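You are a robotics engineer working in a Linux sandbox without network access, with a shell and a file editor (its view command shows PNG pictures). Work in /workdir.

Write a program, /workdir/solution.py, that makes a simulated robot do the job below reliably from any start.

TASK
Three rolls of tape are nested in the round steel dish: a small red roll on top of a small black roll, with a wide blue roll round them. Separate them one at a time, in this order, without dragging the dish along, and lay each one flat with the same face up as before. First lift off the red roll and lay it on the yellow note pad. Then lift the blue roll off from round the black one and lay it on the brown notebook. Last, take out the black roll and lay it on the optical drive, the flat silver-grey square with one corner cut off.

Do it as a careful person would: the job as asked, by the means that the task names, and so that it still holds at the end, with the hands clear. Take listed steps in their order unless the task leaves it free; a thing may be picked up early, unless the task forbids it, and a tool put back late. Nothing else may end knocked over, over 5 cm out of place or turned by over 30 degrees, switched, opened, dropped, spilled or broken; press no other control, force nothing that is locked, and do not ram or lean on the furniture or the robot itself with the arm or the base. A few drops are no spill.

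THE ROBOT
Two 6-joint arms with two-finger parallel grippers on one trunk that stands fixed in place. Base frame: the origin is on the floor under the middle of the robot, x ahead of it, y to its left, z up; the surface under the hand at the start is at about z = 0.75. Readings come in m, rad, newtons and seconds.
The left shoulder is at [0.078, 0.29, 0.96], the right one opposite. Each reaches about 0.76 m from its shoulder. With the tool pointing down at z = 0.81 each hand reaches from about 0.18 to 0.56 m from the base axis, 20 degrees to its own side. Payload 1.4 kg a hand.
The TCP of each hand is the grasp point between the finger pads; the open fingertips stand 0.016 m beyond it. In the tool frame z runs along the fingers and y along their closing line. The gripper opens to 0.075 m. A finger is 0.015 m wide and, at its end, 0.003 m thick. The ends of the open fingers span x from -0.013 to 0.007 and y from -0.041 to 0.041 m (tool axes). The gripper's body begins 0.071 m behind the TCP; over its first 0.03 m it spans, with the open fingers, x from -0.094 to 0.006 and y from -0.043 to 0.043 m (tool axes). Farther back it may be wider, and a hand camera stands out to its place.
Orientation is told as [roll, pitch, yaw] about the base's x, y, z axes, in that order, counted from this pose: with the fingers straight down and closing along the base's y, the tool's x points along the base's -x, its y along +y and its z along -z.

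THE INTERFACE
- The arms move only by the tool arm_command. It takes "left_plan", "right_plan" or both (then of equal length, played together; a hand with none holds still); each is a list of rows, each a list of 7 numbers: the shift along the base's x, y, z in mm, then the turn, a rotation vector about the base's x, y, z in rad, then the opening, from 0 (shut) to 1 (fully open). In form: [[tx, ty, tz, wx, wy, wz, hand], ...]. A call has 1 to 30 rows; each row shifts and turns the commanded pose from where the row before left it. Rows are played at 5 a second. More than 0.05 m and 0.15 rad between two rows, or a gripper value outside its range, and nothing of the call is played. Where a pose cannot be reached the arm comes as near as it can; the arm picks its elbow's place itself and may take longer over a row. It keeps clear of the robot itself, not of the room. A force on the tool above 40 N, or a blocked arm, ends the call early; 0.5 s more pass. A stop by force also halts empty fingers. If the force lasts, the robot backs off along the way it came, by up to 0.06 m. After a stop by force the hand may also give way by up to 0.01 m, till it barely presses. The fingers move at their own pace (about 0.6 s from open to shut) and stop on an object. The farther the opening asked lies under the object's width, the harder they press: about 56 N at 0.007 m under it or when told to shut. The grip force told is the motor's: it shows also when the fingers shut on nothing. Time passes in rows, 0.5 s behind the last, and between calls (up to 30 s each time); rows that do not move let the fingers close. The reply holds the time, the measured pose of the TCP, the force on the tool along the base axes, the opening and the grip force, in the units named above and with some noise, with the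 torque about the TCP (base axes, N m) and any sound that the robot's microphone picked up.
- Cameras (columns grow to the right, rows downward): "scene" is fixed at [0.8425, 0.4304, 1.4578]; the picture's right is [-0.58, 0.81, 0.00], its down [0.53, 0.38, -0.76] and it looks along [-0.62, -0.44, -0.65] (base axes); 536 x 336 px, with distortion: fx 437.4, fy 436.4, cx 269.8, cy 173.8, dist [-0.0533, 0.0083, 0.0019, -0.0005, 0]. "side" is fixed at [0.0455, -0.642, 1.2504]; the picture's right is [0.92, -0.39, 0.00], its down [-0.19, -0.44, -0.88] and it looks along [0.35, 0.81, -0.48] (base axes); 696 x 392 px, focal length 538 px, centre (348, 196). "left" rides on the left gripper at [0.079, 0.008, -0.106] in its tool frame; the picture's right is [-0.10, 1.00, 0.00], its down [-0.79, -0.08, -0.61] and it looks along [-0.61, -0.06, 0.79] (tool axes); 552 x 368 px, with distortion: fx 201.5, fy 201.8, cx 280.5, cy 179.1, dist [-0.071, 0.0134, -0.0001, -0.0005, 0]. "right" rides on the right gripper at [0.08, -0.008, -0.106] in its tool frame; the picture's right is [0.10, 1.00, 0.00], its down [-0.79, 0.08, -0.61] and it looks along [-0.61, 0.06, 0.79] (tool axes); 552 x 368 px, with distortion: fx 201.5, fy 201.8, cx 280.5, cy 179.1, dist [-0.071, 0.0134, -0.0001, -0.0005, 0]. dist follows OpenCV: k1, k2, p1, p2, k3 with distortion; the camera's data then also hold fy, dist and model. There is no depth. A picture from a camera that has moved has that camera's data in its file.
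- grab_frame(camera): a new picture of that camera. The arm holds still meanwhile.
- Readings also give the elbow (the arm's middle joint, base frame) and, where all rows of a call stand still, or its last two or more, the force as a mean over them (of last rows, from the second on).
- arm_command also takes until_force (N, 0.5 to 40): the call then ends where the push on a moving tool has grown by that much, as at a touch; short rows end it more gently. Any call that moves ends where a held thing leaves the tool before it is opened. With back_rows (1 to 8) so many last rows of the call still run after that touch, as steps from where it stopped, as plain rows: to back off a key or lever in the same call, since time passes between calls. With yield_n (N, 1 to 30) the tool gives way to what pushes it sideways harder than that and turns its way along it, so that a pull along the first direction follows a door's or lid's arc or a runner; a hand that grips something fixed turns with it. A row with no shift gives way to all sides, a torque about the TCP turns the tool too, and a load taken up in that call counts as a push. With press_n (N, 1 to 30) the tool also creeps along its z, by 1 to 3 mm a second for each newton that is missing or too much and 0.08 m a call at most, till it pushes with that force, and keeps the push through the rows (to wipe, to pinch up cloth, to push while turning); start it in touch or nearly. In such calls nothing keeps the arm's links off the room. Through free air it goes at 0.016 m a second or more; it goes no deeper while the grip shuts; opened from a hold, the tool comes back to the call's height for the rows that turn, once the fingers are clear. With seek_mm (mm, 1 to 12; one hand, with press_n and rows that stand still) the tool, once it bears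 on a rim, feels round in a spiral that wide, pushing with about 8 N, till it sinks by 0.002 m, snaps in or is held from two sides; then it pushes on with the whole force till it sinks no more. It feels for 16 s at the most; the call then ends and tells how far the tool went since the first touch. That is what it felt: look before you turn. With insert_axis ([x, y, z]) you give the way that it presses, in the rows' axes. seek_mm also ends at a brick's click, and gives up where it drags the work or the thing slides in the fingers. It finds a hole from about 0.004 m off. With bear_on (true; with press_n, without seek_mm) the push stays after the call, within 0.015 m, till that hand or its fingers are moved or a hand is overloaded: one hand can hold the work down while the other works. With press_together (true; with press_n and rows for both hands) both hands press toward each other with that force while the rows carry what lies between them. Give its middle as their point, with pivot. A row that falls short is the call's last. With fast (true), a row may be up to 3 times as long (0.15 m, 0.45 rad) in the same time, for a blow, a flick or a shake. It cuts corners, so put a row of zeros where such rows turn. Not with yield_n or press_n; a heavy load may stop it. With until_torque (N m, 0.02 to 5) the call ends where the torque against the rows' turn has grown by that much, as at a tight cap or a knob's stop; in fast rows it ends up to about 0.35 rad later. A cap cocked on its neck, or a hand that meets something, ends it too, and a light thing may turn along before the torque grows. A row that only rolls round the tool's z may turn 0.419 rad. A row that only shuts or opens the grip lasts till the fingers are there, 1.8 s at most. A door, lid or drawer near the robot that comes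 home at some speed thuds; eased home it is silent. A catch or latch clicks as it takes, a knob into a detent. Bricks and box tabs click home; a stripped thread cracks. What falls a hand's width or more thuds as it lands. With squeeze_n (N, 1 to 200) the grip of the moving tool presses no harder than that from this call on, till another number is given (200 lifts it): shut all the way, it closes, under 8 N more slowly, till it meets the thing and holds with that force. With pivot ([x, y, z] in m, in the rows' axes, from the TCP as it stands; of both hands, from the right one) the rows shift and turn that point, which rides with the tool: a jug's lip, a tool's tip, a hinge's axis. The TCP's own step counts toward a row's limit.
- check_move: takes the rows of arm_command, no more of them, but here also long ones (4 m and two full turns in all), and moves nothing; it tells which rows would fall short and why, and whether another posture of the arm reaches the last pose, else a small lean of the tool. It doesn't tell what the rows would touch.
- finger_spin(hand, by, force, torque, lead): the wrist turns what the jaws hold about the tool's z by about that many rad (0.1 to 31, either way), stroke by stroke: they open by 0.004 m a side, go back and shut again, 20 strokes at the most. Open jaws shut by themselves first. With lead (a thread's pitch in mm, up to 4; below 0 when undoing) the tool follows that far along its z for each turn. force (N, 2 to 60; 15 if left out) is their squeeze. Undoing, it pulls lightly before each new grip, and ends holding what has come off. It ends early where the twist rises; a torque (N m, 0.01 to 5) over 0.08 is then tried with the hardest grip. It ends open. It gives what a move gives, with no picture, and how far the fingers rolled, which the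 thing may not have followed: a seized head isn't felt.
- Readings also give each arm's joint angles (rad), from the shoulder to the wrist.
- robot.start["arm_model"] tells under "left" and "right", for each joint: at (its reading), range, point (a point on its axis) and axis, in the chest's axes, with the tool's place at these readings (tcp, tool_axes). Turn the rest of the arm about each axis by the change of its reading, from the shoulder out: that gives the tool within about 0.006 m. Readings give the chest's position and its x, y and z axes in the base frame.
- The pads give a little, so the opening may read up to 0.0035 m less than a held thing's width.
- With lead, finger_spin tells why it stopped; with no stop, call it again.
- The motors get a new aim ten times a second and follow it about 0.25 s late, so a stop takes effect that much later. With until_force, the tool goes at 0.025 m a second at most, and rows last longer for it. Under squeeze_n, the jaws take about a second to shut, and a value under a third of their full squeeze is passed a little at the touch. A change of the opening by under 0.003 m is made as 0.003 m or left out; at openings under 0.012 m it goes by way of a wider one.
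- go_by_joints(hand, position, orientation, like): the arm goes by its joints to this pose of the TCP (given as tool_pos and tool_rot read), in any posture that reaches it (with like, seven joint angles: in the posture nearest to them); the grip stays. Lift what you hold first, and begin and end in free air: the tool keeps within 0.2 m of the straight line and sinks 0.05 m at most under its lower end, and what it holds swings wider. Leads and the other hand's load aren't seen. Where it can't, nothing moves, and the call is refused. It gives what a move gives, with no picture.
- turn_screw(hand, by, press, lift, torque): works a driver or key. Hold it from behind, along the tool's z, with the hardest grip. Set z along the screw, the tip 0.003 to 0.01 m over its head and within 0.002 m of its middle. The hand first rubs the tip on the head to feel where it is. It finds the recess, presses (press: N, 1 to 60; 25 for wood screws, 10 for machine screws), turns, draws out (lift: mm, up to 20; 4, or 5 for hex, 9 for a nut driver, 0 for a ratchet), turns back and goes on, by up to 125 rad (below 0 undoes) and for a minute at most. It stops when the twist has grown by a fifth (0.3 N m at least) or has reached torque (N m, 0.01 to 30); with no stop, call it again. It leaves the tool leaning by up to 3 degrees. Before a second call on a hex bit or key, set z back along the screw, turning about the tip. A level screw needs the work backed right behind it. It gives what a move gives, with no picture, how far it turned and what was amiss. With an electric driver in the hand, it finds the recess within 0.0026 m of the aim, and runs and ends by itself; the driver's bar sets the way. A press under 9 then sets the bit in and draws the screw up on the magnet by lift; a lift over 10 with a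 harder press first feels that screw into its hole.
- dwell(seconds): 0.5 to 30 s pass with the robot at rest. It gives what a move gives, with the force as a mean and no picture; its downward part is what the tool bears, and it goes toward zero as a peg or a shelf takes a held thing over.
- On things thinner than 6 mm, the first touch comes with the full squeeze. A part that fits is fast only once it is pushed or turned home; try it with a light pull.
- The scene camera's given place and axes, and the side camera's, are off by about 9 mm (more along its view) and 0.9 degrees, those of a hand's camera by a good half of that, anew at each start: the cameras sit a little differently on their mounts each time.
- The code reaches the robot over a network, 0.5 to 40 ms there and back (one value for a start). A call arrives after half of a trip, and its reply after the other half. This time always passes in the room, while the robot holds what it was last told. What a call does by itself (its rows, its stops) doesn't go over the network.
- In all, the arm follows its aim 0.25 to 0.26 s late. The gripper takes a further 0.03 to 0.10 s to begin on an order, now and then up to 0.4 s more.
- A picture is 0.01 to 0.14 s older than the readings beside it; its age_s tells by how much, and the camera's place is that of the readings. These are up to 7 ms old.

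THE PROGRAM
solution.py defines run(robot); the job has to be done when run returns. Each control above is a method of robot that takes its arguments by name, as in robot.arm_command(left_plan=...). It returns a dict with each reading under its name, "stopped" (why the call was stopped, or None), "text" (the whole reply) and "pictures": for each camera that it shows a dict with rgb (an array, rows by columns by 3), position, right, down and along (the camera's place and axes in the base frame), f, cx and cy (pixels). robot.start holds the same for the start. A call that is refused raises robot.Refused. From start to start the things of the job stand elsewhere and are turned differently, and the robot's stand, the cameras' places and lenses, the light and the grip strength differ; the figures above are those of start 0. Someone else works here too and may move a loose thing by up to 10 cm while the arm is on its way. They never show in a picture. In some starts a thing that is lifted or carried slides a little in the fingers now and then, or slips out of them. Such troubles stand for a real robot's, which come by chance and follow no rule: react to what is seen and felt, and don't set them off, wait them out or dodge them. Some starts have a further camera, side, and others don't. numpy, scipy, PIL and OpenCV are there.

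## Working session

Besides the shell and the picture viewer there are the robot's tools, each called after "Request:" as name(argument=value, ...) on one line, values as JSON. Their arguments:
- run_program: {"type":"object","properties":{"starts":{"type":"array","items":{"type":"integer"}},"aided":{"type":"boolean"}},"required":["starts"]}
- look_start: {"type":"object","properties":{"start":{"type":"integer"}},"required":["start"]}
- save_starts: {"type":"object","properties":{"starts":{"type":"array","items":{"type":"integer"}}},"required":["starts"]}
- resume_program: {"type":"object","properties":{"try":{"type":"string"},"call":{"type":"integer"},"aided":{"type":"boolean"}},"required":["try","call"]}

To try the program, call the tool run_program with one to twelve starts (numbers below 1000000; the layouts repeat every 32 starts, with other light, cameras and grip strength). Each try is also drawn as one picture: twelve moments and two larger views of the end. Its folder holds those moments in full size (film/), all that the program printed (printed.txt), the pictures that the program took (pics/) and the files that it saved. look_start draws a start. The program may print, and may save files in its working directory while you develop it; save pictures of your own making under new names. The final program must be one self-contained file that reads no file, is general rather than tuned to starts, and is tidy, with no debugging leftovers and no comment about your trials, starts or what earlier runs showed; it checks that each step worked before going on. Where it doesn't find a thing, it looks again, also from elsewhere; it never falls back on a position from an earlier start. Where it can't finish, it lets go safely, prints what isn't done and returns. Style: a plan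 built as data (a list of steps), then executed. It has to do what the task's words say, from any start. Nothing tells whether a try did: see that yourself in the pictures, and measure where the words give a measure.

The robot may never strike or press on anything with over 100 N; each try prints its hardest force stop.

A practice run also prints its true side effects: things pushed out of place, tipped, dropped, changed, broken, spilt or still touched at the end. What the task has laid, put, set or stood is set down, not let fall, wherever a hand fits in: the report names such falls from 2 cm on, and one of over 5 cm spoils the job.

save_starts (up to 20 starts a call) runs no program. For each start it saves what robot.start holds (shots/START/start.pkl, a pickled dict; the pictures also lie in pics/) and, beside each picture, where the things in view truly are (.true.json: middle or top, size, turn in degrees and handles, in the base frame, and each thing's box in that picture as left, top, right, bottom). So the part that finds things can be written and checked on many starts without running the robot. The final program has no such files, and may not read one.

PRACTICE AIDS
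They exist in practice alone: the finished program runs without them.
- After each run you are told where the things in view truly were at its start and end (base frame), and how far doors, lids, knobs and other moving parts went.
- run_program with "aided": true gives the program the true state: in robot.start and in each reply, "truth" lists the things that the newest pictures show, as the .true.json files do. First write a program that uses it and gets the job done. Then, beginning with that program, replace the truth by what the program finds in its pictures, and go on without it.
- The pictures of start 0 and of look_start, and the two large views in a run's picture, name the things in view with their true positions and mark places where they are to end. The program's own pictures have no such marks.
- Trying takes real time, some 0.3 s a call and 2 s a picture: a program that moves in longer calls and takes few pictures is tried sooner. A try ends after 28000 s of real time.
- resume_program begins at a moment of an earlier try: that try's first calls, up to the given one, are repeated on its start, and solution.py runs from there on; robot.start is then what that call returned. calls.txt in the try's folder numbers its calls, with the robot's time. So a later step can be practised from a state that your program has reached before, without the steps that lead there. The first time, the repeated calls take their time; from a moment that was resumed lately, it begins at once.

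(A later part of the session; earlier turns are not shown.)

```bash
cd /workdir; cat > tab.py <<'E'
import json,glob,pickle,os
for s in sorted(int(x) for x in os.listdir('shots')):
    th={}
    for c in ['scene','left','right','side']:
        f=f'shots/{s}/pics/000_{c}.true.json'
        if os.path.exists(f):
            for t in json.load(open(f))['things']:
                th[(t['name'],t['centre'][2] if 'tape' in t['name'] else 0)]=t
    d=pickle.load(open(f'shots/{s}/start.pkl','rb'))
    print(s,list(d['pictures']),d['left_tool_pos'],d['right_tool_pos'],d['chest position'])
    for k in sorted(th):
        t=th[k]
        if 'cover' in t['name']: continue
        print('    ',t['name'],t['centre'],t.get('size'),t.get('yaw'),t.get('tilt'),t.get('foot_top_z'))
E
python3 tab.py
```

```text
0 ['scene', 'right', 'left', 'side'] [0.2996, 0.1462, 0.974] [0.3086, -0.1234, 0.9486] [-0.0002, -0.0, 0.96]
     brown notebook [0.524, 0.039, 0.753] [0.1, 0.15, 0.007] 156.0 0 [0.75, 0.757]
     insulating tape [0.35, 0.048, 0.773] [0.062, 0.062, 0.019] -90.0 0 [0.764, 0.783]
     insulating tape [0.35, 0.048, 0.792] [0.062, 0.062, 0.019] -90.0 0 [0.783, 0.802]
     masking tape [0.35, 0.048, 0.776] [0.112, 0.112, 0.025] -90.0 0 [0.764, 0.789]
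     optical drive [0.337, 0.294, 0.756] [0.129, 0.13, 0.013] -157.0 0 [0.75, 0.763]
     steel parts dish [0.35, 0.048, 0.771] [0.15, 0.146, 0.042] -90.0 0 [0.75, 0.792]
     sticky notes [0.426, -0.228, 0.755] [0.076, 0.076, 0.01] -162.0 0 [0.75, 0.76]
1 ['scene', 'right', 'left', 'side'] [0.3052, 0.137, 0.989] [0.2997, -0.1441, 1.0159] [0.0002, 0.0002, 0.96]
     brown notebook [0.559, 0.01, 0.753] [0.1, 0.15, 0.007] 0.0 0 [0.75, 0.757]
     insulating tape [0.389, 0.01, 0.773] [0.062, 0.062, 0.019] -90.0 0 [0.764, 0.783]
     insulating tape [0.389, 0.01, 0.792] [0.062, 0.062, 0.019] -90.0 0 [0.783, 0.802]
     masking tape [0.389, 0.01, 0.776] [0.112, 0.112, 0.025] -90.0 0 [0.764, 0.789]
     optical drive [0.381, 0.254, 0.756] [0.129, 0.13, 0.013] -80.0 0 [0.75, 0.763]
     steel parts dish [0.389, 0.01, 0.771] [0.15, 0.146, 0.042] -90.0 0 [0.75, 0.792]
     sticky notes [0.438, -0.195, 0.755] [0.076, 0.076, 0.01] 165.0 0 [0.75, 0.76]
2 ['scene', 'right', 'left', 'side'] [0.2682, 0.0529, 0.9488] [0.3073, -0.2466, 1.0236] [0.0, -0.0001, 0.96]
     brown notebook [0.6, -0.037, 0.753] [0.1, 0.15, 0.007] 99.0 0 [0.75, 0.757]
     insulating tape [0.4, -0.13, 0.773] [0.062, 0.062, 0.019] -90.0 0 [0.764, 0.783]
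     insulating tape [0.4, -0.13, 0.792] [0.062, 0.062, 0.019] -90.0 0 [0.783, 0.802]
     masking tape [0.4, -0.13, 0.776] [0.112, 0.112, 0.025] -90.0 0 [0.764, 0.789]
     optical drive [0.534, 0.122, 0.756] [0.129, 0.13, 0.013] 105.0 0 [0.75, 0.763]
     steel parts dish [0.4, -0.13, 0.771] [0.15, 0.146, 0.042] -90.0 0 [0.75, 0.792]
     sticky notes [0.421, -0.301, 0.755] [0.076, 0.076, 0.01] 36.0 0 [0.75, 0.76]
3 ['scene', 'right', 'left', 'side'] [0.3547, 0.176, 0.9496] [0.3054, -0.1355, 0.9786] [0.0001, 0.0, 0.9598]
     brown notebook [0.543, 0.021, 0.753] [0.1, 0.15, 0.007] -65.0 0 [0.75, 0.757]
     cross head screwdriver [0.717, 0.257, 0.758] [0.02, 0.018, 0.147] -102.0 90 [0.749, 0.768]
     insulating tape [0.35, 0.017, 0.773] [0.062, 0.062, 0.019] -90.0 0 [0.764, 0.783]
     insulating tape [0.35, 0.017, 0.792] [0.062, 0.062, 0.019] -90.0 0 [0.783, 0.802]
     masking tape [0.35, 0.017, 0.776] [0.112, 0.112, 0.025] -90.0 0 [0.764, 0.789]
     optical drive [0.338, 0.213, 0.756] [0.129, 0.13, 0.013] 103.0 0 [0.75, 0.763]
     steel parts dish [0.35, 0.017, 0.771] [0.15, 0.146, 0.042] -90.0 0 [0.75, 0.792]
     sticky notes [0.457, -0.177, 0.755] [0.076, 0.076, 0.01] -47.0 0 [0.75, 0.76]
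4 ['scene', 'right', 'left', 'side'] [0.2688, 0.0434, 0.9926] [0.3176, -0.2339, 1.0211] [0.0, -0.0, 0.96]
     brown notebook [0.6, -0.098, 0.753] [0.1, 0.15, 0.007] 38.0 0 [0.75, 0.757]
     insulating tape [0.4, -0.12, 0.773] [0.062, 0.062, 0.019] -90.0 0 [0.764, 0.783]
     insulating tape [0.4, -0.12, 0.792] [0.062, 0.062, 0.019] -90.0 0 [0.783, 0.802]
     masking tape [0.4, -0.12, 0.776] [0.112, 0.112, 0.025] -90.0 0 [0.764, 0.789]
     optical drive [0.393, 0.073, 0.756] [0.129, 0.13, 0.013] -176.0 0 [0.75, 0.763]
     steel parts dish [0.4, -0.12, 0.771] [0.15, 0.146, 0.042] -90.0 0 [0.75, 0.792]
     sticky notes [0.458, -0.352, 0.755] [0.076, 0.076, 0.01] -140.0 0 [0.75, 0.76]
5 ['scene', 'right', 'left', 'side'] [0.2673, 0.0531, 0.9493] [0.3167, -0.2344, 0.9486] [0.0001, -0.0, 0.96]
     brown notebook [0.537, -0.112, 0.753] [0.1, 0.15, 0.007] 160.0 0 [0.75, 0.757]
     green notebook [0.689, -0.335, 0.753] [0.15, 0.2, 0.006] -94.0 0 [0.75, 0.756]
     insulating tape [0.35, -0.131, 0.773] [0.062, 0.062, 0.019] -90.0 0 [0.764, 0.783]
     insulating tape [0.35, -0.131, 0.792] [0.062, 0.062, 0.019] -90.0 0 [0.783, 0.802]
     masking tape [0.35, -0.131, 0.776] [0.112, 0.112, 0.025] -90.0 0 [0.764, 0.789]
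     optical drive [0.538, 0.1, 0.756] [0.129, 0.13, 0.013] 50.0 0 [0.75, 0.763]
     steel parts dish [0.35, -0.131, 0.771] [0.15, 0.146, 0.042] -90.0 0 [0.75, 0.792]
     sticky notes [0.47, -0.397, 0.755] [0.076, 0.076, 0.01] 6.0 0 [0.75, 0.76]
6 ['scene', 'right', 'left', 'side'] [0.2716, 0.0342, 0.9493] [0.3668, -0.3285, 0.9483] [0.0001, -0.0, 0.9599]
     brown notebook [0.507, -0.096, 0.753] [0.1, 0.15, 0.007] 172.0 0 [0.75, 0.757]
     green notebook [0.689, -0.285, 0.753] [0.15, 0.2, 0.006] -94.0 0 [0.75, 0.756]
     insulating tape [0.35, -0.116, 0.773] [0.062, 0.062, 0.019] -90.0 0 [0.764, 0.783]
     insulating tape [0.35, -0.116, 0.792] [0.062, 0.062, 0.019] -90.0 0 [0.783, 0.802]
     laptop battery [0.62, -0.6, 0.759] [0.209, 0.056, 0.018] -85.0 0 [0.75, 0.768]
     masking tape [0.35, -0.116, 0.776] [0.112, 0.112, 0.025] -90.0 0 [0.764, 0.789]
     optical drive [0.314, 0.107, 0.756] [0.129, 0.13, 0.013] -2.0 0 [0.75, 0.763]
     steel parts dish [0.35, -0.116, 0.771] [0.15, 0.146, 0.042] -90.0 0 [0.75, 0.792]
     sticky notes [0.448, -0.308, 0.755] [0.076, 0.076, 0.01] 142.0 0 [0.75, 0.76]
7 ['scene', 'right', 'left', 'side'] [0.2713, 0.027, 0.9487] [0.35, -0.2352, 0.991] [-0.0, 0.0001, 0.9602]
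     brown notebook [0.544, -0.151, 0.753] [0.1, 0.15, 0.007] -4.0 0 [0.75, 0.757]
     insulating tape [0.4, -0.146, 0.773] [0.062, 0.062, 0.019] -90.0 0 [0.764, 0.783]
     insulating tape [0.4, -0.146, 0.792] [0.062, 0.062, 0.019] -90.0 0 [0.783, 0.802]
     masking tape [0.4, -0.146, 0.776] [0.112, 0.112, 0.025] -90.0 0 [0.764, 0.789]
     optical drive [0.589, 0.062, 0.756] [0.129, 0.13, 0.013] 100.0 0 [0.75, 0.763]
     steel parts dish [0.4, -0.146, 0.771] [0.15, 0.146, 0.042] -90.0 0 [0.75, 0.792]
     sticky notes [0.486, -0.329, 0.755] [0.076, 0.076, 0.01] 133.0 0 [0.75, 0.76]
8 ['scene', 'right', 'left', 'side'] [0.2553, 0.102, 1.0148] [0.3091, -0.1264, 0.9491] [0.0, 0.0001, 0.9602]
     brown notebook [0.64, -0.04, 0.753] [0.1, 0.15, 0.007] 0.0 0 [0.75, 0.757]
     insulating tape [0.47, -0.04, 0.773] [0.062, 0.062, 0.019] -90.0 0 [0.764, 0.783]
     insulating tape [0.47, -0.04, 0.792] [0.062, 0.062, 0.019] -90.0 0 [0.783, 0.802]
     masking tape [0.47, -0.04, 0.776] [0.112, 0.112, 0.025] -90.0 0 [0.764, 0.789]
     optical drive [0.481, 0.262, 0.756] [0.129, 0.13, 0.013] -154.0 0 [0.75, 0.763]
     steel parts dish [0.47, -0.04, 0.771] [0.15, 0.146, 0.042] -90.0 0 [0.75, 0.792]
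     sticky notes [0.407, -0.195, 0.755] [0.076, 0.076, 0.01] 91.0 0 [0.75, 0.76]
9 ['scene', 'right', 'left', 'side'] [0.2657, 0.0668, 0.9701] [0.3171, -0.2341, 1.0265] [-0.0001, 0.0, 0.96]
     brown notebook [0.642, -0.169, 0.753] [0.1, 0.15, 0.007] 16.0 0 [0.75, 0.757]
     insulating tape [0.45, -0.054, 0.773] [0.062, 0.062, 0.019] -90.0 0 [0.764, 0.783]
     insulating tape [0.45, -0.054, 0.792] [0.062, 0.062, 0.019] -90.0 0 [0.783, 0.802]
     masking tape [0.45, -0.054, 0.776] [0.112, 0.112, 0.025] -90.0 0 [0.764, 0.789]
     optical drive [0.474, 0.16, 0.756] [0.129, 0.13, 0.013] 20.0 0 [0.75, 0.763]
     steel parts dish [0.45, -0.054, 0.771] [0.15, 0.146, 0.042] -90.0 0 [0.75, 0.792]
     sticky notes [0.516, -0.244, 0.755] [0.076, 0.076, 0.01] -99.0 0 [0.75, 0.76]
10 ['scene', 'right', 'left', 'side'] [0.2582, 0.0833, 1.0014] [0.363, -0.153, 0.9486] [-0.0, 0.0001, 0.96]
     brown notebook [0.587, -0.045, 0.753] [0.1, 0.15, 0.007] 91.0 0 [0.75, 0.757]
     insulating tape [0.4, -0.004, 0.773] [0.062, 0.062, 0.019] -90.0 0 [0.764, 0.783]
     insulating tape [0.4, -0.004, 0.792] [0.062, 0.062, 0.019] -90.0 0 [0.783, 0.802]
     masking tape [0.4, -0.004, 0.776] [0.112, 0.112, 0.025] -90.0 0 [0.764, 0.789]
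     optical drive [0.381, 0.232, 0.756] [0.129, 0.13, 0.013] -141.0 0 [0.75, 0.763]
     steel parts dish [0.4, -0.004, 0.771] [0.15, 0.146, 0.042] -90.0 0 [0.75, 0.792]
     sticky notes [0.515, -0.274, 0.755] [0.076, 0.076, 0.01] 53.0 0 [0.75, 0.76]
     usb charger [0.754, -0.088, 0.764] [0.042, 0.028, 0.081] 124.0 90 [0.75, 0.778]
11 ['scene', 'right', 'left', 'side'] [0.3626, 0.159, 0.949] [0.335, -0.2087, 0.9883] [-0.0001, -0.0001, 0.96]
     brown notebook [0.585, -0.011, 0.753] [0.1, 0.15, 0.007] 125.0 0 [0.75, 0.757]
     insulating tape [0.4, -0.04, 0.773] [0.062, 0.062, 0.019] -90.0 0 [0.764, 0.783]
     insulating tape [0.4, -0.04, 0.792] [0.062, 0.062, 0.019] -90.0 0 [0.783, 0.802]
     masking tape [0.4, -0.04, 0.776] [0.112, 0.112, 0.025] -90.0 0 [0.764, 0.789]
     optical drive [0.384, 0.239, 0.756] [0.129, 0.13, 0.013] -79.0 0 [0.75, 0.763]
     steel parts dish [0.4, -0.04, 0.771] [0.15, 0.146, 0.042] -90.0 0 [0.75, 0.792]
     sticky notes [0.398, -0.305, 0.755] [0.076, 0.076, 0.01] 18.0 0 [0.75, 0.76]
12 ['scene', 'right', 'left', 'side'] [0.2674, 0.0495, 0.9489] [0.3201, -0.2299, 0.9482] [0.0, -0.0002, 0.9601]
     brown notebook [0.681, -0.09, 0.753] [0.1, 0.15, 0.007] 0.0 0 [0.75, 0.757]
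     insulating tape [0.511, -0.09, 0.773] [0.062, 0.062, 0.019] -90.0 0 [0.764, 0.783]
     insulating tape [0.511, -0.09, 0.792] [0.062, 0.062, 0.019] -90.0 0 [0.783, 0.802]
     masking tape [0.511, -0.09, 0.776] [0.112, 0.112, 0.025] -90.0 0 [0.764, 0.789]
     optical drive [0.643, 0.116, 0.756] [0.129, 0.13, 0.013] 36.0 0 [0.75, 0.763]
     steel parts dish [0.511, -0.09, 0.771] [0.15, 0.146, 0.042] -90.0 0 [0.75, 0.792]
     sticky notes [0.483, -0.318, 0.755] [0.076, 0.076, 0.01] 80.0 0 [0.75, 0.76]
13 ['scene', 'right', 'left', 'side'] [0.2731, 0.024, 0.9494] [0.293, -0.2635, 0.9483] [0.0001, -0.0001, 0.9599]
     brown notebook [0.649, -0.126, 0.753] [0.1, 0.15, 0.007] -128.0 0 [0.75, 0.757]
     insulating tape [0.45, -0.144, 0.773] [0.062, 0.062, 0.019] -90.0 0 [0.764, 0.783]
     insulating tape [0.45, -0.144, 0.792] [0.062, 0.062, 0.019] -90.0 0 [0.783, 0.802]
     masking tape [0.45, -0.144, 0.776] [0.112, 0.112, 0.025] -90.0 0 [0.764, 0.789]
     optical drive [0.553, 0.148, 0.756] [0.129, 0.13, 0.013] -63.0 0 [0.75, 0.763]
     steel parts dish [0.45, -0.144, 0.771] [0.15, 0.146, 0.042] -90.0 0 [0.75, 0.792]
     sticky notes [0.447, -0.376, 0.755] [0.076, 0.076, 0.01] -123.0 0 [0.75, 0.76]
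14 ['scene', 'right', 'left', 'side'] [0.2611, 0.0691, 0.977] [0.2838, -0.1758, 1.0003] [0.0001, 0.0, 0.96]
     brown notebook [0.595, -0.112, 0.753] [0.1, 0.15, 0.007] 89.0 0 [0.75, 0.757]
     insulating tape [0.4, -0.082, 0.773] [0.062, 0.062, 0.019] -90.0 0 [0.764, 0.783]
     insulating tape [0.4, -0.082, 0.792] [0.062, 0.062, 0.019] -90.0 0 [0.783, 0.802]
     masking tape [0.4, -0.082, 0.776] [0.112, 0.112, 0.025] -90.0 0 [0.764, 0.789]
     optical drive [0.561, 0.086, 0.756] [0.129, 0.13, 0.013] -4.0 0 [0.75, 0.763]
     steel parts dish [0.4, -0.082, 0.771] [0.15, 0.146, 0.042] -90.0 0 [0.75, 0.792]
     sticky notes [0.45, -0.226, 0.755] [0.076, 0.076, 0.01] -49.0 0 [0.75, 0.76]
15 ['scene', 'right', 'left', 'side'] [0.3558, 0.1726, 0.9491] [0.2888, -0.1669, 1.0165] [-0.0001, 0.0, 0.9599]
     brown notebook [0.581, -0.047, 0.753] [0.1, 0.15, 0.007] -129.0 0 [0.75, 0.757]
     insulating tape [0.4, -0.006, 0.773] [0.062, 0.062, 0.019] -90.0 0 [0.764, 0.783]
     insulating tape [0.4, -0.006, 0.792] [0.062, 0.062, 0.019] -90.0 0 [0.783, 0.802]
     masking tape [0.4, -0.006, 0.776] [0.112, 0.112, 0.025] -90.0 0 [0.764, 0.789]
     optical drive [0.439, 0.218, 0.756] [0.129, 0.13, 0.013] -95.0 0 [0.75, 0.763]
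     steel parts dish [0.4, -0.006, 0.771] [0.15, 0.146, 0.042] -90.0 0 [0.75, 0.792]
     sticky notes [0.521, -0.221, 0.755] [0.076, 0.076, 0.01] 97.0 0 [0.75, 0.76]
16 ['scene', 'right', 'left', 'side'] [0.2966, 0.1557, 1.0107] [0.2991, -0.1471, 0.9774] [-0.0, -0.0002, 0.9601]
     brown notebook [0.533, 0.003, 0.753] [0.1, 0.15, 0.007] 179.0 0 [0.75, 0.757]
     insulating tape [0.393, 0.01, 0.773] [0.062, 0.062, 0.019] -90.0 0 [0.764, 0.783]
     insulating tape [0.393, 0.01, 0.792] [0.062, 0.062, 0.019] -90.0 0 [0.783, 0.802]
     masking tape [0.393, 0.01, 0.776] [0.112, 0.112, 0.025] -90.0 0 [0.764, 0.789]
     optical drive [0.527, 0.268, 0.756] [0.129, 0.13, 0.013] 133.0 0 [0.75, 0.763]
     steel parts dish [0.393, 0.01, 0.771] [0.15, 0.146, 0.042] -90.0 0 [0.75, 0.792]
     sticky notes [0.52, -0.265, 0.755] [0.076, 0.076, 0.01] 160.0 0 [0.75, 0.76]
17 ['scene', 'right', 'left', 'side'] [0.269, -0.0419, 0.9511] [0.2959, -0.3643, 0.9482] [0.0001, -0.0001, 0.96]
     brown notebook [0.548, -0.282, 0.753] [0.1, 0.15, 0.007] 5.0 0 [0.75, 0.757]
     insulating tape [0.4, -0.262, 0.773] [0.062, 0.062, 0.019] -90.0 0 [0.764, 0.783]
     insulating tape [0.4, -0.262, 0.792] [0.062, 0.062, 0.019] -90.0 0 [0.783, 0.802]
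     masking tape [0.4, -0.262, 0.776] [0.112, 0.112, 0.025] -90.0 0 [0.764, 0.789]
     optical drive [0.539, -0.093, 0.756] [0.129, 0.13, 0.013] -9.0 0 [0.75, 0.763]
     steel parts dish [0.4, -0.262, 0.771] [0.15, 0.146, 0.042] -90.0 0 [0.75, 0.792]
     sticky notes [0.463, -0.517, 0.755] [0.076, 0.076, 0.01] -99.0 0 [0.75, 0.76]
18 ['scene', 'right', 'left', 'side'] [0.2718, 0.031, 0.9495] [0.3206, -0.2269, 0.9484] [0.0, -0.0, 0.9602]
     brown notebook [0.64, -0.058, 0.753] [0.1, 0.15, 0.007] 113.0 0 [0.75, 0.757]
     insulating tape [0.45, -0.163, 0.773] [0.062, 0.062, 0.019] -90.0 0 [0.764, 0.783]
     insulating tape [0.45, -0.163, 0.792] [0.062, 0.062, 0.019] -90.0 0 [0.783, 0.802]
     masking tape [0.45, -0.163, 0.776] [0.112, 0.112, 0.025] -90.0 0 [0.764, 0.789]
     optical drive [0.452, 0.02, 0.756] [0.129, 0.13, 0.013] -163.0 0 [0.75, 0.763]
     steel parts dish [0.45, -0.163, 0.771] [0.15, 0.146, 0.042] -90.0 0 [0.75, 0.792]
     sticky notes [0.535, -0.358, 0.755] [0.076, 0.076, 0.01] 136.0 0 [0.75, 0.76]
19 ['scene', 'right', 'left', 'side'] [0.2707, 0.0454, 0.9793] [0.3214, -0.2283, 0.9764] [0.0002, -0.0001, 0.96]
     brown notebook [0.55, -0.086, 0.753] [0.1, 0.15, 0.007] -97.0 0 [0.75, 0.757]
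     green notebook [0.689, -0.335, 0.753] [0.15, 0.2, 0.006] -94.0 0 [0.75, 0.756]
     insulating tape [0.35, -0.121, 0.773] [0.062, 0.062, 0.019] -90.0 0 [0.764, 0.783]
     insulating tape [0.35, -0.121, 0.792] [0.062, 0.062, 0.019] -90.0 0 [0.783, 0.802]
     masking tape [0.35, -0.121, 0.776] [0.112, 0.112, 0.025] -90.0 0 [0.764, 0.789]
     optical drive [0.534, 0.134, 0.756] [0.129, 0.13, 0.013] 72.0 0 [0.75, 0.763]
     steel parts dish [0.35, -0.121, 0.771] [0.15, 0.146, 0.042] -90.0 0 [0.75, 0.792]
     sticky notes [0.356, -0.43, 0.755] [0.076, 0.076, 0.01] 92.0 0 [0.75, 0.76]
20 ['scene', 'right', 'left', 'side'] [0.2732, 0.0024, 0.9733] [0.3286, -0.3743, 0.9487] [0.0, 0.0002, 0.9598]
     brown notebook [0.557, -0.239, 0.753] [0.1, 0.15, 0.007] 161.0 0 [0.75, 0.757]
     insulating tape [0.4, -0.209, 0.773] [0.062, 0.062, 0.019] -90.0 0 [0.764, 0.783]
     insulating tape [0.4, -0.209, 0.792] [0.062, 0.062, 0.019] -90.0 0 [0.783, 0.802]
     masking tape [0.4, -0.209, 0.776] [0.112, 0.112, 0.025] -90.0 0 [0.764, 0.789]
     optical drive [0.482, 0.002, 0.756] [0.129, 0.13, 0.013] 150.0 0 [0.75, 0.763]
     steel parts dish [0.4, -0.209, 0.771] [0.15, 0.146, 0.042] -90.0 0 [0.75, 0.792]
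     sticky notes [0.554, -0.4, 0.755] [0.076, 0.076, 0.01] -140.0 0 [0.75, 0.76]
21 ['scene', 'right', 'left', 'side'] [0.2919, 0.2643, 1.0179] [0.2717, -0.0146, 0.9845] [0.0, 0.0003, 0.96]
     brown notebook [0.611, 0.241, 0.753] [0.1, 0.15, 0.007] -173.0 0 [0.75, 0.757]
     insulating tape [0.45, 0.182, 0.773] [0.062, 0.062, 0.019] -90.0 0 [0.764, 0.783]
     insulating tape [0.45, 0.182, 0.792] [0.062, 0.062, 0.019] -90.0 0 [0.783, 0.802]
     masking tape [0.45, 0.182, 0.776] [0.112, 0.112, 0.025] -90.0 0 [0.764, 0.789]
     optical drive [0.455, 0.481, 0.756] [0.129, 0.13, 0.013] 17.0 0 [0.75, 0.763]
     steel parts dish [0.45, 0.182, 0.771] [0.15, 0.146, 0.042] -90.0 0 [0.75, 0.792]
     sticky notes [0.444, -0.057, 0.755] [0.076, 0.076, 0.01] -178.0 0 [0.75, 0.76]
22 ['scene', 'right', 'left', 'side'] [0.2973, 0.1529, 1.0204] [0.3263, -0.0755, 0.949] [-0.0001, -0.0001, 0.9599]
     brown notebook [0.576, -0.022, 0.753] [0.1, 0.15, 0.007] -169.0 0 [0.75, 0.757]
     insulating tape [0.4, 0.089, 0.773] [0.062, 0.062, 0.019] -90.0 0 [0.764, 0.783]
     insulating tape [0.4, 0.089, 0.792] [0.062, 0.062, 0.019] -90.0 0 [0.783, 0.802]
     masking tape [0.4, 0.089, 0.776] [0.112, 0.112, 0.025] -90.0 0 [0.764, 0.789]
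     optical drive [0.504, 0.272, 0.756] [0.129, 0.13, 0.013] -136.0 0 [0.75, 0.763]
     steel parts dish [0.4, 0.089, 0.771] [0.15, 0.146, 0.042] -90.0 0 [0.75, 0.792]
     sticky notes [0.514, -0.183, 0.755] [0.076, 0.076, 0.01] -155.0 0 [0.75, 0.76]
23 ['scene', 'right', 'left', 'side'] [0.2736, 0.0006, 0.9495] [0.304, -0.3406, 0.9878] [0.0001, 0.0, 0.9602]
     brown notebook [0.57, -0.271, 0.753] [0.1, 0.15, 0.007] 0.0 0 [0.75, 0.757]
     insulating tape [0.4, -0.271, 0.773] [0.062, 0.062, 0.019] -90.0 0 [0.764, 0.783]
     insulating tape [0.4, -0.271, 0.792] [0.062, 0.062, 0.019] -90.0 0 [0.783, 0.802]
     masking tape [0.4, -0.271, 0.776] [0.112, 0.112, 0.025] -90.0 0 [0.764, 0.789]
     optical drive [0.508, -0.098, 0.756] [0.129, 0.13, 0.013] 101.0 0 [0.75, 0.763]
     steel parts dish [0.4, -0.271, 0.771] [0.15, 0.146, 0.042] -90.0 0 [0.75, 0.792]
     sticky notes [0.504, -0.429, 0.755] [0.076, 0.076, 0.01] 162.0 0 [0.75, 0.76]
24 ['scene', 'right', 'left', 'side'] [0.3622, 0.1556, 0.9487] [0.2977, -0.1455, 1.0068] [-0.0001, -0.0, 0.96]
     brown notebook [0.55, 0.04, 0.753] [0.1, 0.15, 0.007] -4.0 0 [0.75, 0.757]
     insulating tape [0.35, -0.039, 0.773] [0.062, 0.062, 0.019] -90.0 0 [0.764, 0.783]
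     insulating tape [0.35, -0.039, 0.792] [0.062, 0.062, 0.019] -90.0 0 [0.783, 0.802]
     masking tape [0.35, -0.039, 0.776] [0.112, 0.112, 0.025] -90.0 0 [0.764, 0.789]
     optical drive [0.355, 0.242, 0.756] [0.129, 0.13, 0.013] 12.0 0 [0.75, 0.763]
     steel parts dish [0.35, -0.039, 0.771] [0.15, 0.146, 0.042] -90.0 0 [0.75, 0.792]
     sticky notes [0.466, -0.338, 0.755] [0.076, 0.076, 0.01] -54.0 0 [0.75, 0.76]
     usb charger [0.704, -0.038, 0.764] [0.042, 0.028, 0.081] 124.0 90 [0.75, 0.778]
25 ['scene', 'right', 'left', 'side'] [0.2726, 0.0001, 0.9499] [0.3419, -0.4142, 0.9486] [-0.0001, 0.0, 0.9601]
     brown notebook [0.554, -0.236, 0.753] [0.1, 0.15, 0.007] 166.0 0 [0.75, 0.757]
     green notebook [0.739, -0.385, 0.753] [0.15, 0.2, 0.006] -94.0 0 [0.75, 0.756]
     insulating tape [0.4, -0.23, 0.773] [0.062, 0.062, 0.019] -90.0 0 [0.764, 0.783]
     insulating tape [0.4, -0.23, 0.792] [0.062, 0.062, 0.019] -90.0 0 [0.783, 0.802]
     masking tape [0.4, -0.23, 0.776] [0.112, 0.112, 0.025] -90.0 0 [0.764, 0.789]
     optical drive [0.479, 0.091, 0.756] [0.129, 0.13, 0.013] -166.0 0 [0.75, 0.763]
     steel parts dish [0.4, -0.23, 0.771] [0.15, 0.146, 0.042] -90.0 0 [0.75, 0.792]
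     sticky notes [0.5, -0.428, 0.755] [0.076, 0.076, 0.01] 143.0 0 [0.75, 0.76]
26 ['scene', 'right', 'left', 'side'] [0.2739, -0.0003, 0.9495] [0.3628, -0.2637, 0.9482] [0.0, -0.0, 0.96]
     brown notebook [0.568, -0.231, 0.753] [0.1, 0.15, 0.007] 11.0 0 [0.75, 0.757]
     green notebook [0.739, -0.335, 0.753] [0.15, 0.2, 0.006] -94.0 0 [0.75, 0.756]
     insulating tape [0.4, -0.164, 0.773] [0.062, 0.062, 0.019] -90.0 0 [0.764, 0.783]
     insulating tape [0.4, -0.164, 0.792] [0.062, 0.062, 0.019] -90.0 0 [0.783, 0.802]
     masking tape [0.4, -0.164, 0.776] [0.112, 0.112, 0.025] -90.0 0 [0.764, 0.789]
     optical drive [0.457, 0.17, 0.756] [0.129, 0.13, 0.013] -92.0 0 [0.75, 0.763]
     steel parts dish [0.4, -0.164, 0.771] [0.15, 0.146, 0.042] -90.0 0 [0.75, 0.792]
     sticky notes [0.428, -0.346, 0.755] [0.076, 0.076, 0.01] -36.0 0 [0.75, 0.76]
27 ['scene', 'right', 'left', 'side'] [0.2726, 0.0231, 0.9494] [0.3149, -0.2368, 1.0203] [0.0002, -0.0, 0.96]
     brown notebook [0.539, -0.035, 0.753] [0.1, 0.15, 0.007] -178.0 0 [0.75, 0.757]
     insulating tape [0.35, -0.15, 0.773] [0.062, 0.062, 0.019] -90.0 0 [0.764, 0.783]
     insulating tape [0.35, -0.15, 0.792] [0.062, 0.062, 0.019] -90.0 0 [0.783, 0.802]
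     masking tape [0.35, -0.15, 0.776] [0.112, 0.112, 0.025] -90.0 0 [0.764, 0.789]
     optical drive [0.365, 0.038, 0.756] [0.129, 0.13, 0.013] 1.0 0 [0.75, 0.763]
     steel parts dish [0.35, -0.15, 0.771] [0.15, 0.146, 0.042] -90.0 0 [0.75, 0.792]
     sticky notes [0.369, -0.291, 0.755] [0.076, 0.076, 0.01] -26.0 0 [0.75, 0.76]
28 ['scene', 'right', 'left', 'side'] [0.2729, 0.019, 0.9496] [0.3032, -0.2522, 0.9486] [-0.0, 0.0001, 0.9599]
     brown notebook [0.599, -0.113, 0.753] [0.1, 0.15, 0.007] 123.0 0 [0.75, 0.757]
     insulating tape [0.4, -0.133, 0.773] [0.062, 0.062, 0.019] -90.0 0 [0.764, 0.783]
     insulating tape [0.4, -0.133, 0.792] [0.062, 0.062, 0.019] -90.0 0 [0.783, 0.802]
     masking tape [0.4, -0.133, 0.776] [0.112, 0.112, 0.025] -90.0 0 [0.764, 0.789]
     optical drive [0.584, 0.123, 0.756] [0.129, 0.13, 0.013] -97.0 0 [0.75, 0.763]
     steel parts dish [0.4, -0.133, 0.771] [0.15, 0.146, 0.042] -90.0 0 [0.75, 0.792]
     sticky notes [0.441, -0.389, 0.755] [0.076, 0.076, 0.01] -73.0 0 [0.75, 0.76]
29 ['scene', 'right', 'left', 'side'] [0.3188, 0.2315, 1.0133] [0.2652, -0.0556, 0.9489] [0.0, 0.0, 0.9599]
     brown notebook [0.634, 0.103, 0.753] [0.1, 0.15, 0.007] 76.0 0 [0.75, 0.757]
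     insulating tape [0.45, 0.118, 0.773] [0.062, 0.062, 0.019] -90.0 0 [0.764, 0.783]
     insulating tape [0.45, 0.118, 0.792] [0.062, 0.062, 0.019] -90.0 0 [0.783, 0.802]
     masking tape [0.45, 0.118, 0.776] [0.112, 0.112, 0.025] -90.0 0 [0.764, 0.789]
     optical drive [0.429, 0.384, 0.756] [0.129, 0.13, 0.013] -152.0 0 [0.75, 0.763]
     steel parts dish [0.45, 0.118, 0.771] [0.15, 0.146, 0.042] -90.0 0 [0.75, 0.792]
     sticky notes [0.595, -0.108, 0.755] [0.076, 0.076, 0.01] 94.0 0 [0.75, 0.76]
30 ['scene', 'right', 'left', 'side'] [0.2704, 0.0455, 0.9492] [0.3423, -0.2859, 0.9488] [-0.0001, 0.0001, 0.96]
     brown notebook [0.625, -0.144, 0.753] [0.1, 0.15, 0.007] 110.0 0 [0.75, 0.757]
     insulating tape [0.45, -0.175, 0.773] [0.062, 0.062, 0.019] -90.0 0 [0.764, 0.783]
     insulating tape [0.45, -0.175, 0.792] [0.062, 0.062, 0.019] -90.0 0 [0.783, 0.802]
     masking tape [0.45, -0.175, 0.776] [0.112, 0.112, 0.025] -90.0 0 [0.764, 0.789]
     optical drive [0.503, 0.081, 0.756] [0.129, 0.13, 0.013] -139.0 0 [0.75, 0.763]
     steel parts dish [0.45, -0.175, 0.771] [0.15, 0.146, 0.042] -90.0 0 [0.75, 0.792]
     sticky notes [0.475, -0.428, 0.755] [0.076, 0.076, 0.01] -103.0 0 [0.75, 0.76]
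31 ['scene', 'right', 'left', 'side'] [0.2661, 0.0584, 0.9967] [0.3688, -0.3395, 0.9483] [-0.0002, -0.0002, 0.9601]
     brown notebook [0.527, -0.111, 0.753] [0.1, 0.15, 0.007] 67.0 0 [0.75, 0.757]
     green notebook [0.689, -0.385, 0.753] [0.15, 0.2, 0.006] -94.0 0 [0.75, 0.756]
     insulating tape [0.35, -0.126, 0.773] [0.062, 0.062, 0.019] -90.0 0 [0.764, 0.783]
     insulating tape [0.35, -0.126, 0.792] [0.062, 0.062, 0.019] -90.0 0 [0.783, 0.802]
     masking tape [0.35, -0.126, 0.776] [0.112, 0.112, 0.025] -90.0 0 [0.764, 0.789]
     optical drive [0.443, 0.067, 0.756] [0.129, 0.13, 0.013] 84.0 0 [0.75, 0.763]
     steel parts dish [0.35, -0.126, 0.771] [0.15, 0.146, 0.042] -90.0 0 [0.75, 0.792]
     sticky notes [0.523, -0.264, 0.755] [0.076, 0.076, 0.01] 102.0 0 [0.75, 0.76]
     usb charger [0.704, -0.138, 0.764] [0.042, 0.028, 0.081] 124.0 90 [0.75, 0.778]
32 ['scene', 'right', 'left', 'side'] [0.3807, 0.2156, 0.9486] [0.3101, -0.1201, 0.9486] [0.0001, 0.0, 0.96]
     brown notebook [0.524, 0.039, 0.753] [0.1, 0.15, 0.007] 156.0 0 [0.75, 0.757]
     cross head screwdriver [0.717, 0.357, 0.758] [0.02, 0.018, 0.147] -102.0 90 [0.749, 0.768]
     crumpled tissue [0.767, 0.264, 0.76] None None None None
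     insulating tape [0.35, 0.048, 0.773] [0.062, 0.062, 0.019] -90.0 0 [0.764, 0.783]
     insulating tape [0.35, 0.048, 0.792] [0.062, 0.062, 0.019] -90.0 0 [0.783, 0.802]
     masking tape [0.35, 0.048, 0.776] [0.112, 0.112, 0.025] -90.0 0 [0.764, 0.789]
     optical drive [0.337, 0.294, 0.756] [0.129, 0.13, 0.013] -157.0 0 [0.75, 0.763]
     steel parts dish [0.35, 0.048, 0.771] [0.15, 0.146, 0.042] -90.0 0 [0.75, 0.792]
     sticky notes [0.426, -0.228, 0.755] [0.076, 0.076, 0.01] -162.0 0 [0.75, 0.76]
33 ['scene', 'right', 'left', 'side'] [0.2889, 0.1689, 0.9849] [0.3608, -0.1575, 0.9486] [0.0001, 0.0, 0.9601]
     brown notebook [0.559, 0.01, 0.753] [0.1, 0.15, 0.007] 0.0 0 [0.75, 0.757]
     green notebook [0.689, -0.285, 0.753] [0.15, 0.2, 0.006] -94.0 0 [0.75, 0.756]
     insulating tape [0.389, 0.01, 0.773] [0.062, 0.062, 0.019] -90.0 0 [0.764, 0.783]
     insulating tape [0.389, 0.01, 0.792] [0.062, 0.062, 0.019] -90.0 0 [0.783, 0.802]
     masking tape [0.389, 0.01, 0.776] [0.112, 0.112, 0.025] -90.0 0 [0.764, 0.789]
     optical drive [0.381, 0.254, 0.756] [0.129, 0.13, 0.013] -80.0 0 [0.75, 0.763]
     steel parts dish [0.389, 0.01, 0.771] [0.15, 0.146, 0.042] -90.0 0 [0.75, 0.792]
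     sticky notes [0.438, -0.195, 0.755] [0.076, 0.076, 0.01] 165.0 0 [0.75, 0.76]
     usb charger [0.704, -0.038, 0.764] [0.042, 0.028, 0.081] 124.0 90 [0.75, 0.778]
     white usb plug [0.742, -0.013, 0.764] [0.013, 0.007, 0.031] 124.0 90 [0.76, 0.767]
34 ['scene', 'right', 'left', 'side'] [0.2665, 0.0539, 0.9996] [0.3383, -0.2032, 0.9486] [0.0001, 0.0001, 0.96]
     brown notebook [0.6, -0.037, 0.753] [0.1, 0.15, 0.007] 99.0 0 [0.75, 0.757]
     insulating tape [0.4, -0.13, 0.773] [0.062, 0.062, 0.019] -90.0 0 [0.764, 0.783]
     insulating tape [0.4, -0.13, 0.792] [0.062, 0.062, 0.019] -90.0 0 [0.783, 0.802]
     masking tape [0.4, -0.13, 0.776] [0.112, 0.112, 0.025] -90.0 0 [0.764, 0.789]
     optical drive [0.534, 0.122, 0.756] [0.129, 0.13, 0.013] 105.0 0 [0.75, 0.763]
     steel parts dish [0.4, -0.13, 0.771] [0.15, 0.146, 0.042] -90.0 0 [0.75, 0.792]
     sticky notes [0.421, -0.301, 0.755] [0.076, 0.076, 0.01] 36.0 0 [0.75, 0.76]
35 ['scene', 'right', 'left', 'side'] [0.3062, 0.1343, 0.9791] [0.3098, -0.1264, 0.977] [-0.0001, -0.0001, 0.96]
     brown notebook [0.543, 0.021, 0.753] [0.1, 0.15, 0.007] -65.0 0 [0.75, 0.757]
     insulating tape [0.35, 0.017, 0.773] [0.062, 0.062, 0.019] -90.0 0 [0.764, 0.783]
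     insulating tape [0.35, 0.017, 0.792] [0.062, 0.062, 0.019] -90.0 0 [0.783, 0.802]
     masking tape [0.35, 0.017, 0.776] [0.112, 0.112, 0.025] -90.0 0 [0.764, 0.789]
     optical drive [0.338, 0.213, 0.756] [0.129, 0.13, 0.013] 103.0 0 [0.75, 0.763]
     steel parts dish [0.35, 0.017, 0.771] [0.15, 0.146, 0.042] -90.0 0 [0.75, 0.792]
     sticky notes [0.457, -0.177, 0.755] [0.076, 0.076, 0.01] -47.0 0 [0.75, 0.76]
36 ['scene', 'right', 'left', 'side'] [0.3274, 0.0669, 0.949] [0.3474, -0.3007, 0.9733] [-0.0001, 0.0, 0.9601]
     brown notebook [0.6, -0.098, 0.753] [0.1, 0.15, 0.007] 38.0 0 [0.75, 0.757]
     insulating tape [0.4, -0.12, 0.773] [0.062, 0.062, 0.019] -90.0 0 [0.764, 0.783]
     insulating tape [0.4, -0.12, 0.792] [0.062, 0.062, 0.019] -90.0 0 [0.783, 0.802]
     masking tape [0.4, -0.12, 0.776] [0.112, 0.112, 0.025] -90.0 0 [0.764, 0.789]
     optical drive [0.393, 0.073, 0.756] [0.129, 0.13, 0.013] -176.0 0 [0.75, 0.763]
     steel parts dish [0.4, -0.12, 0.771] [0.15, 0.146, 0.042] -90.0 0 [0.75, 0.792]
     sticky notes [0.458, -0.352, 0.755] [0.076, 0.076, 0.01] -140.0 0 [0.75, 0.76]
37 ['scene', 'right', 'left', 'side'] [0.2688, 0.0437, 0.9496] [0.295, -0.261, 0.9481] [-0.0001, -0.0001, 0.9599]
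     brown notebook [0.537, -0.112, 0.753] [0.1, 0.15, 0.007] 160.0 0 [0.75, 0.757]
     green notebook [0.689, -0.335, 0.753] [0.15, 0.2, 0.006] -94.0 0 [0.75, 0.756]
     insulating tape [0.35, -0.131, 0.773] [0.062, 0.062, 0.019] -90.0 0 [0.764, 0.783]
     insulating tape [0.35, -0.131, 0.792] [0.062, 0.062, 0.019] -90.0 0 [0.783, 0.802]
     masking tape [0.35, -0.131, 0.776] [0.112, 0.112, 0.025] -90.0 0 [0.764, 0.789]
     optical drive [0.538, 0.1, 0.756] [0.129, 0.13, 0.013] 50.0 0 [0.75, 0.763]
     steel parts dish [0.35, -0.131, 0.771] [0.15, 0.146, 0.042] -90.0 0 [0.75, 0.792]
     sticky notes [0.47, -0.397, 0.755] [0.076, 0.076, 0.01] 6.0 0 [0.75, 0.76]
38 ['scene', 'right', 'left', 'side'] [0.2673, 0.0598, 0.9852] [0.3023, -0.2528, 0.9686] [-0.0002, 0.0001, 0.96]
     brown notebook [0.507, -0.096, 0.753] [0.1, 0.15, 0.007] 172.0 0 [0.75, 0.757]
     green notebook [0.689, -0.285, 0.753] [0.15, 0.2, 0.006] -94.0 0 [0.75, 0.756]
     insulating tape [0.35, -0.116, 0.773] [0.062, 0.062, 0.019] -90.0 0 [0.764, 0.783]
     insulating tape [0.35, -0.116, 0.792] [0.062, 0.062, 0.019] -90.0 0 [0.783, 0.802]
     masking tape [0.35, -0.116, 0.776] [0.112, 0.112, 0.025] -90.0 0 [0.764, 0.789]
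     optical drive [0.314, 0.107, 0.756] [0.129, 0.13, 0.013] -2.0 0 [0.75, 0.763]
     steel parts dish [0.35, -0.116, 0.771] [0.15, 0.146, 0.042] -90.0 0 [0.75, 0.792]
     sticky notes [0.448, -0.308, 0.755] [0.076, 0.076, 0.01] 142.0 0 [0.75, 0.76]
39 ['scene', 'right', 'left', 'side'] [0.2691, 0.05, 0.9482] [0.2825, -0.2747, 1.0118] [0.0001, -0.0, 0.9601]
     brown notebook [0.544, -0.151, 0.753] [0.1, 0.15, 0.007] -4.0 0 [0.75, 0.757]
     insulating tape [0.4, -0.146, 0.773] [0.062, 0.062, 0.019] -90.0 0 [0.764, 0.783]
     insulating tape [0.4, -0.146, 0.792] [0.062, 0.062, 0.019] -90.0 0 [0.783, 0.802]
     masking tape [0.4, -0.146, 0.776] [0.112, 0.112, 0.025] -90.0 0 [0.764, 0.789]
     optical drive [0.589, 0.062, 0.756] [0.129, 0.13, 0.013] 100.0 0 [0.75, 0.763]
     steel parts dish [0.4, -0.146, 0.771] [0.15, 0.146, 0.042] -90.0 0 [0.75, 0.792]
     sticky notes [0.486, -0.329, 0.755] [0.076, 0.076, 0.01] 133.0 0 [0.75, 0.76]
```

```bash
cd /workdir; mkdir -p v; cat > mont.py <<'E'
import cv2,sys,numpy as np
def mont(ims,cols,out,labels=None):
    h=max(i.shape[0] for i in ims); w=max(i.shape[1] for i in ims)
    rows=(len(ims)+cols-1)//cols
    M=np.zeros((rows*h,cols*w,3),np.uint8)
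    for k,i in enumerate(ims):
        i=i.copy()
        if labels: cv2.putText(i,str(labels[k]),(3,14),0,0.5,(0,255,255),1)
        M[k//cols*h:k//cols*h+i.shape[0],k%cols*w:k%cols*w+i.shape[1]]=i
    cv2.imwrite(out,M)
if __name__=='__main__':
    out=sys.argv[1];cols=int(sys.argv[2]);fs=sys.argv[3:]
    mont([cv2.imread(f) for f in fs],cols,out,[f[-28:] for f in fs])
E
python3 mont.py v/a.png 3 $(for i in 1 2 3 5 8 12 17 21 23 25 27 29; do echo shots/$i/pics/000_scene.png; done)
python3 - <<'E'
import cv2,json
from mont import mont
ims=[]
for s,c in [(0,'side'),(0,'left'),(1,'side'),(1,'left'),(2,'right'),(5,'left')]:
    im=cv2.imread(f'shots/{s}/pics/000_{c}.png')
    t=[t for t in json.load(open(f'shots/{s}/pics/000_{c}.true.json'))['things'] if 'dish' in t['name']][0]
    b=t['box'];x=(b[0]+b[2])//2;y=(b[1]+b[3])//2
    ims.append(cv2.resize(cv2.getRectSubPix(im,(125,115),(x,y)),None,fx=4,fy=4,interpolation=cv2.INTER_CUBIC))
mont(ims,3,'v/b.png')
E
```

```text
(no output)
```

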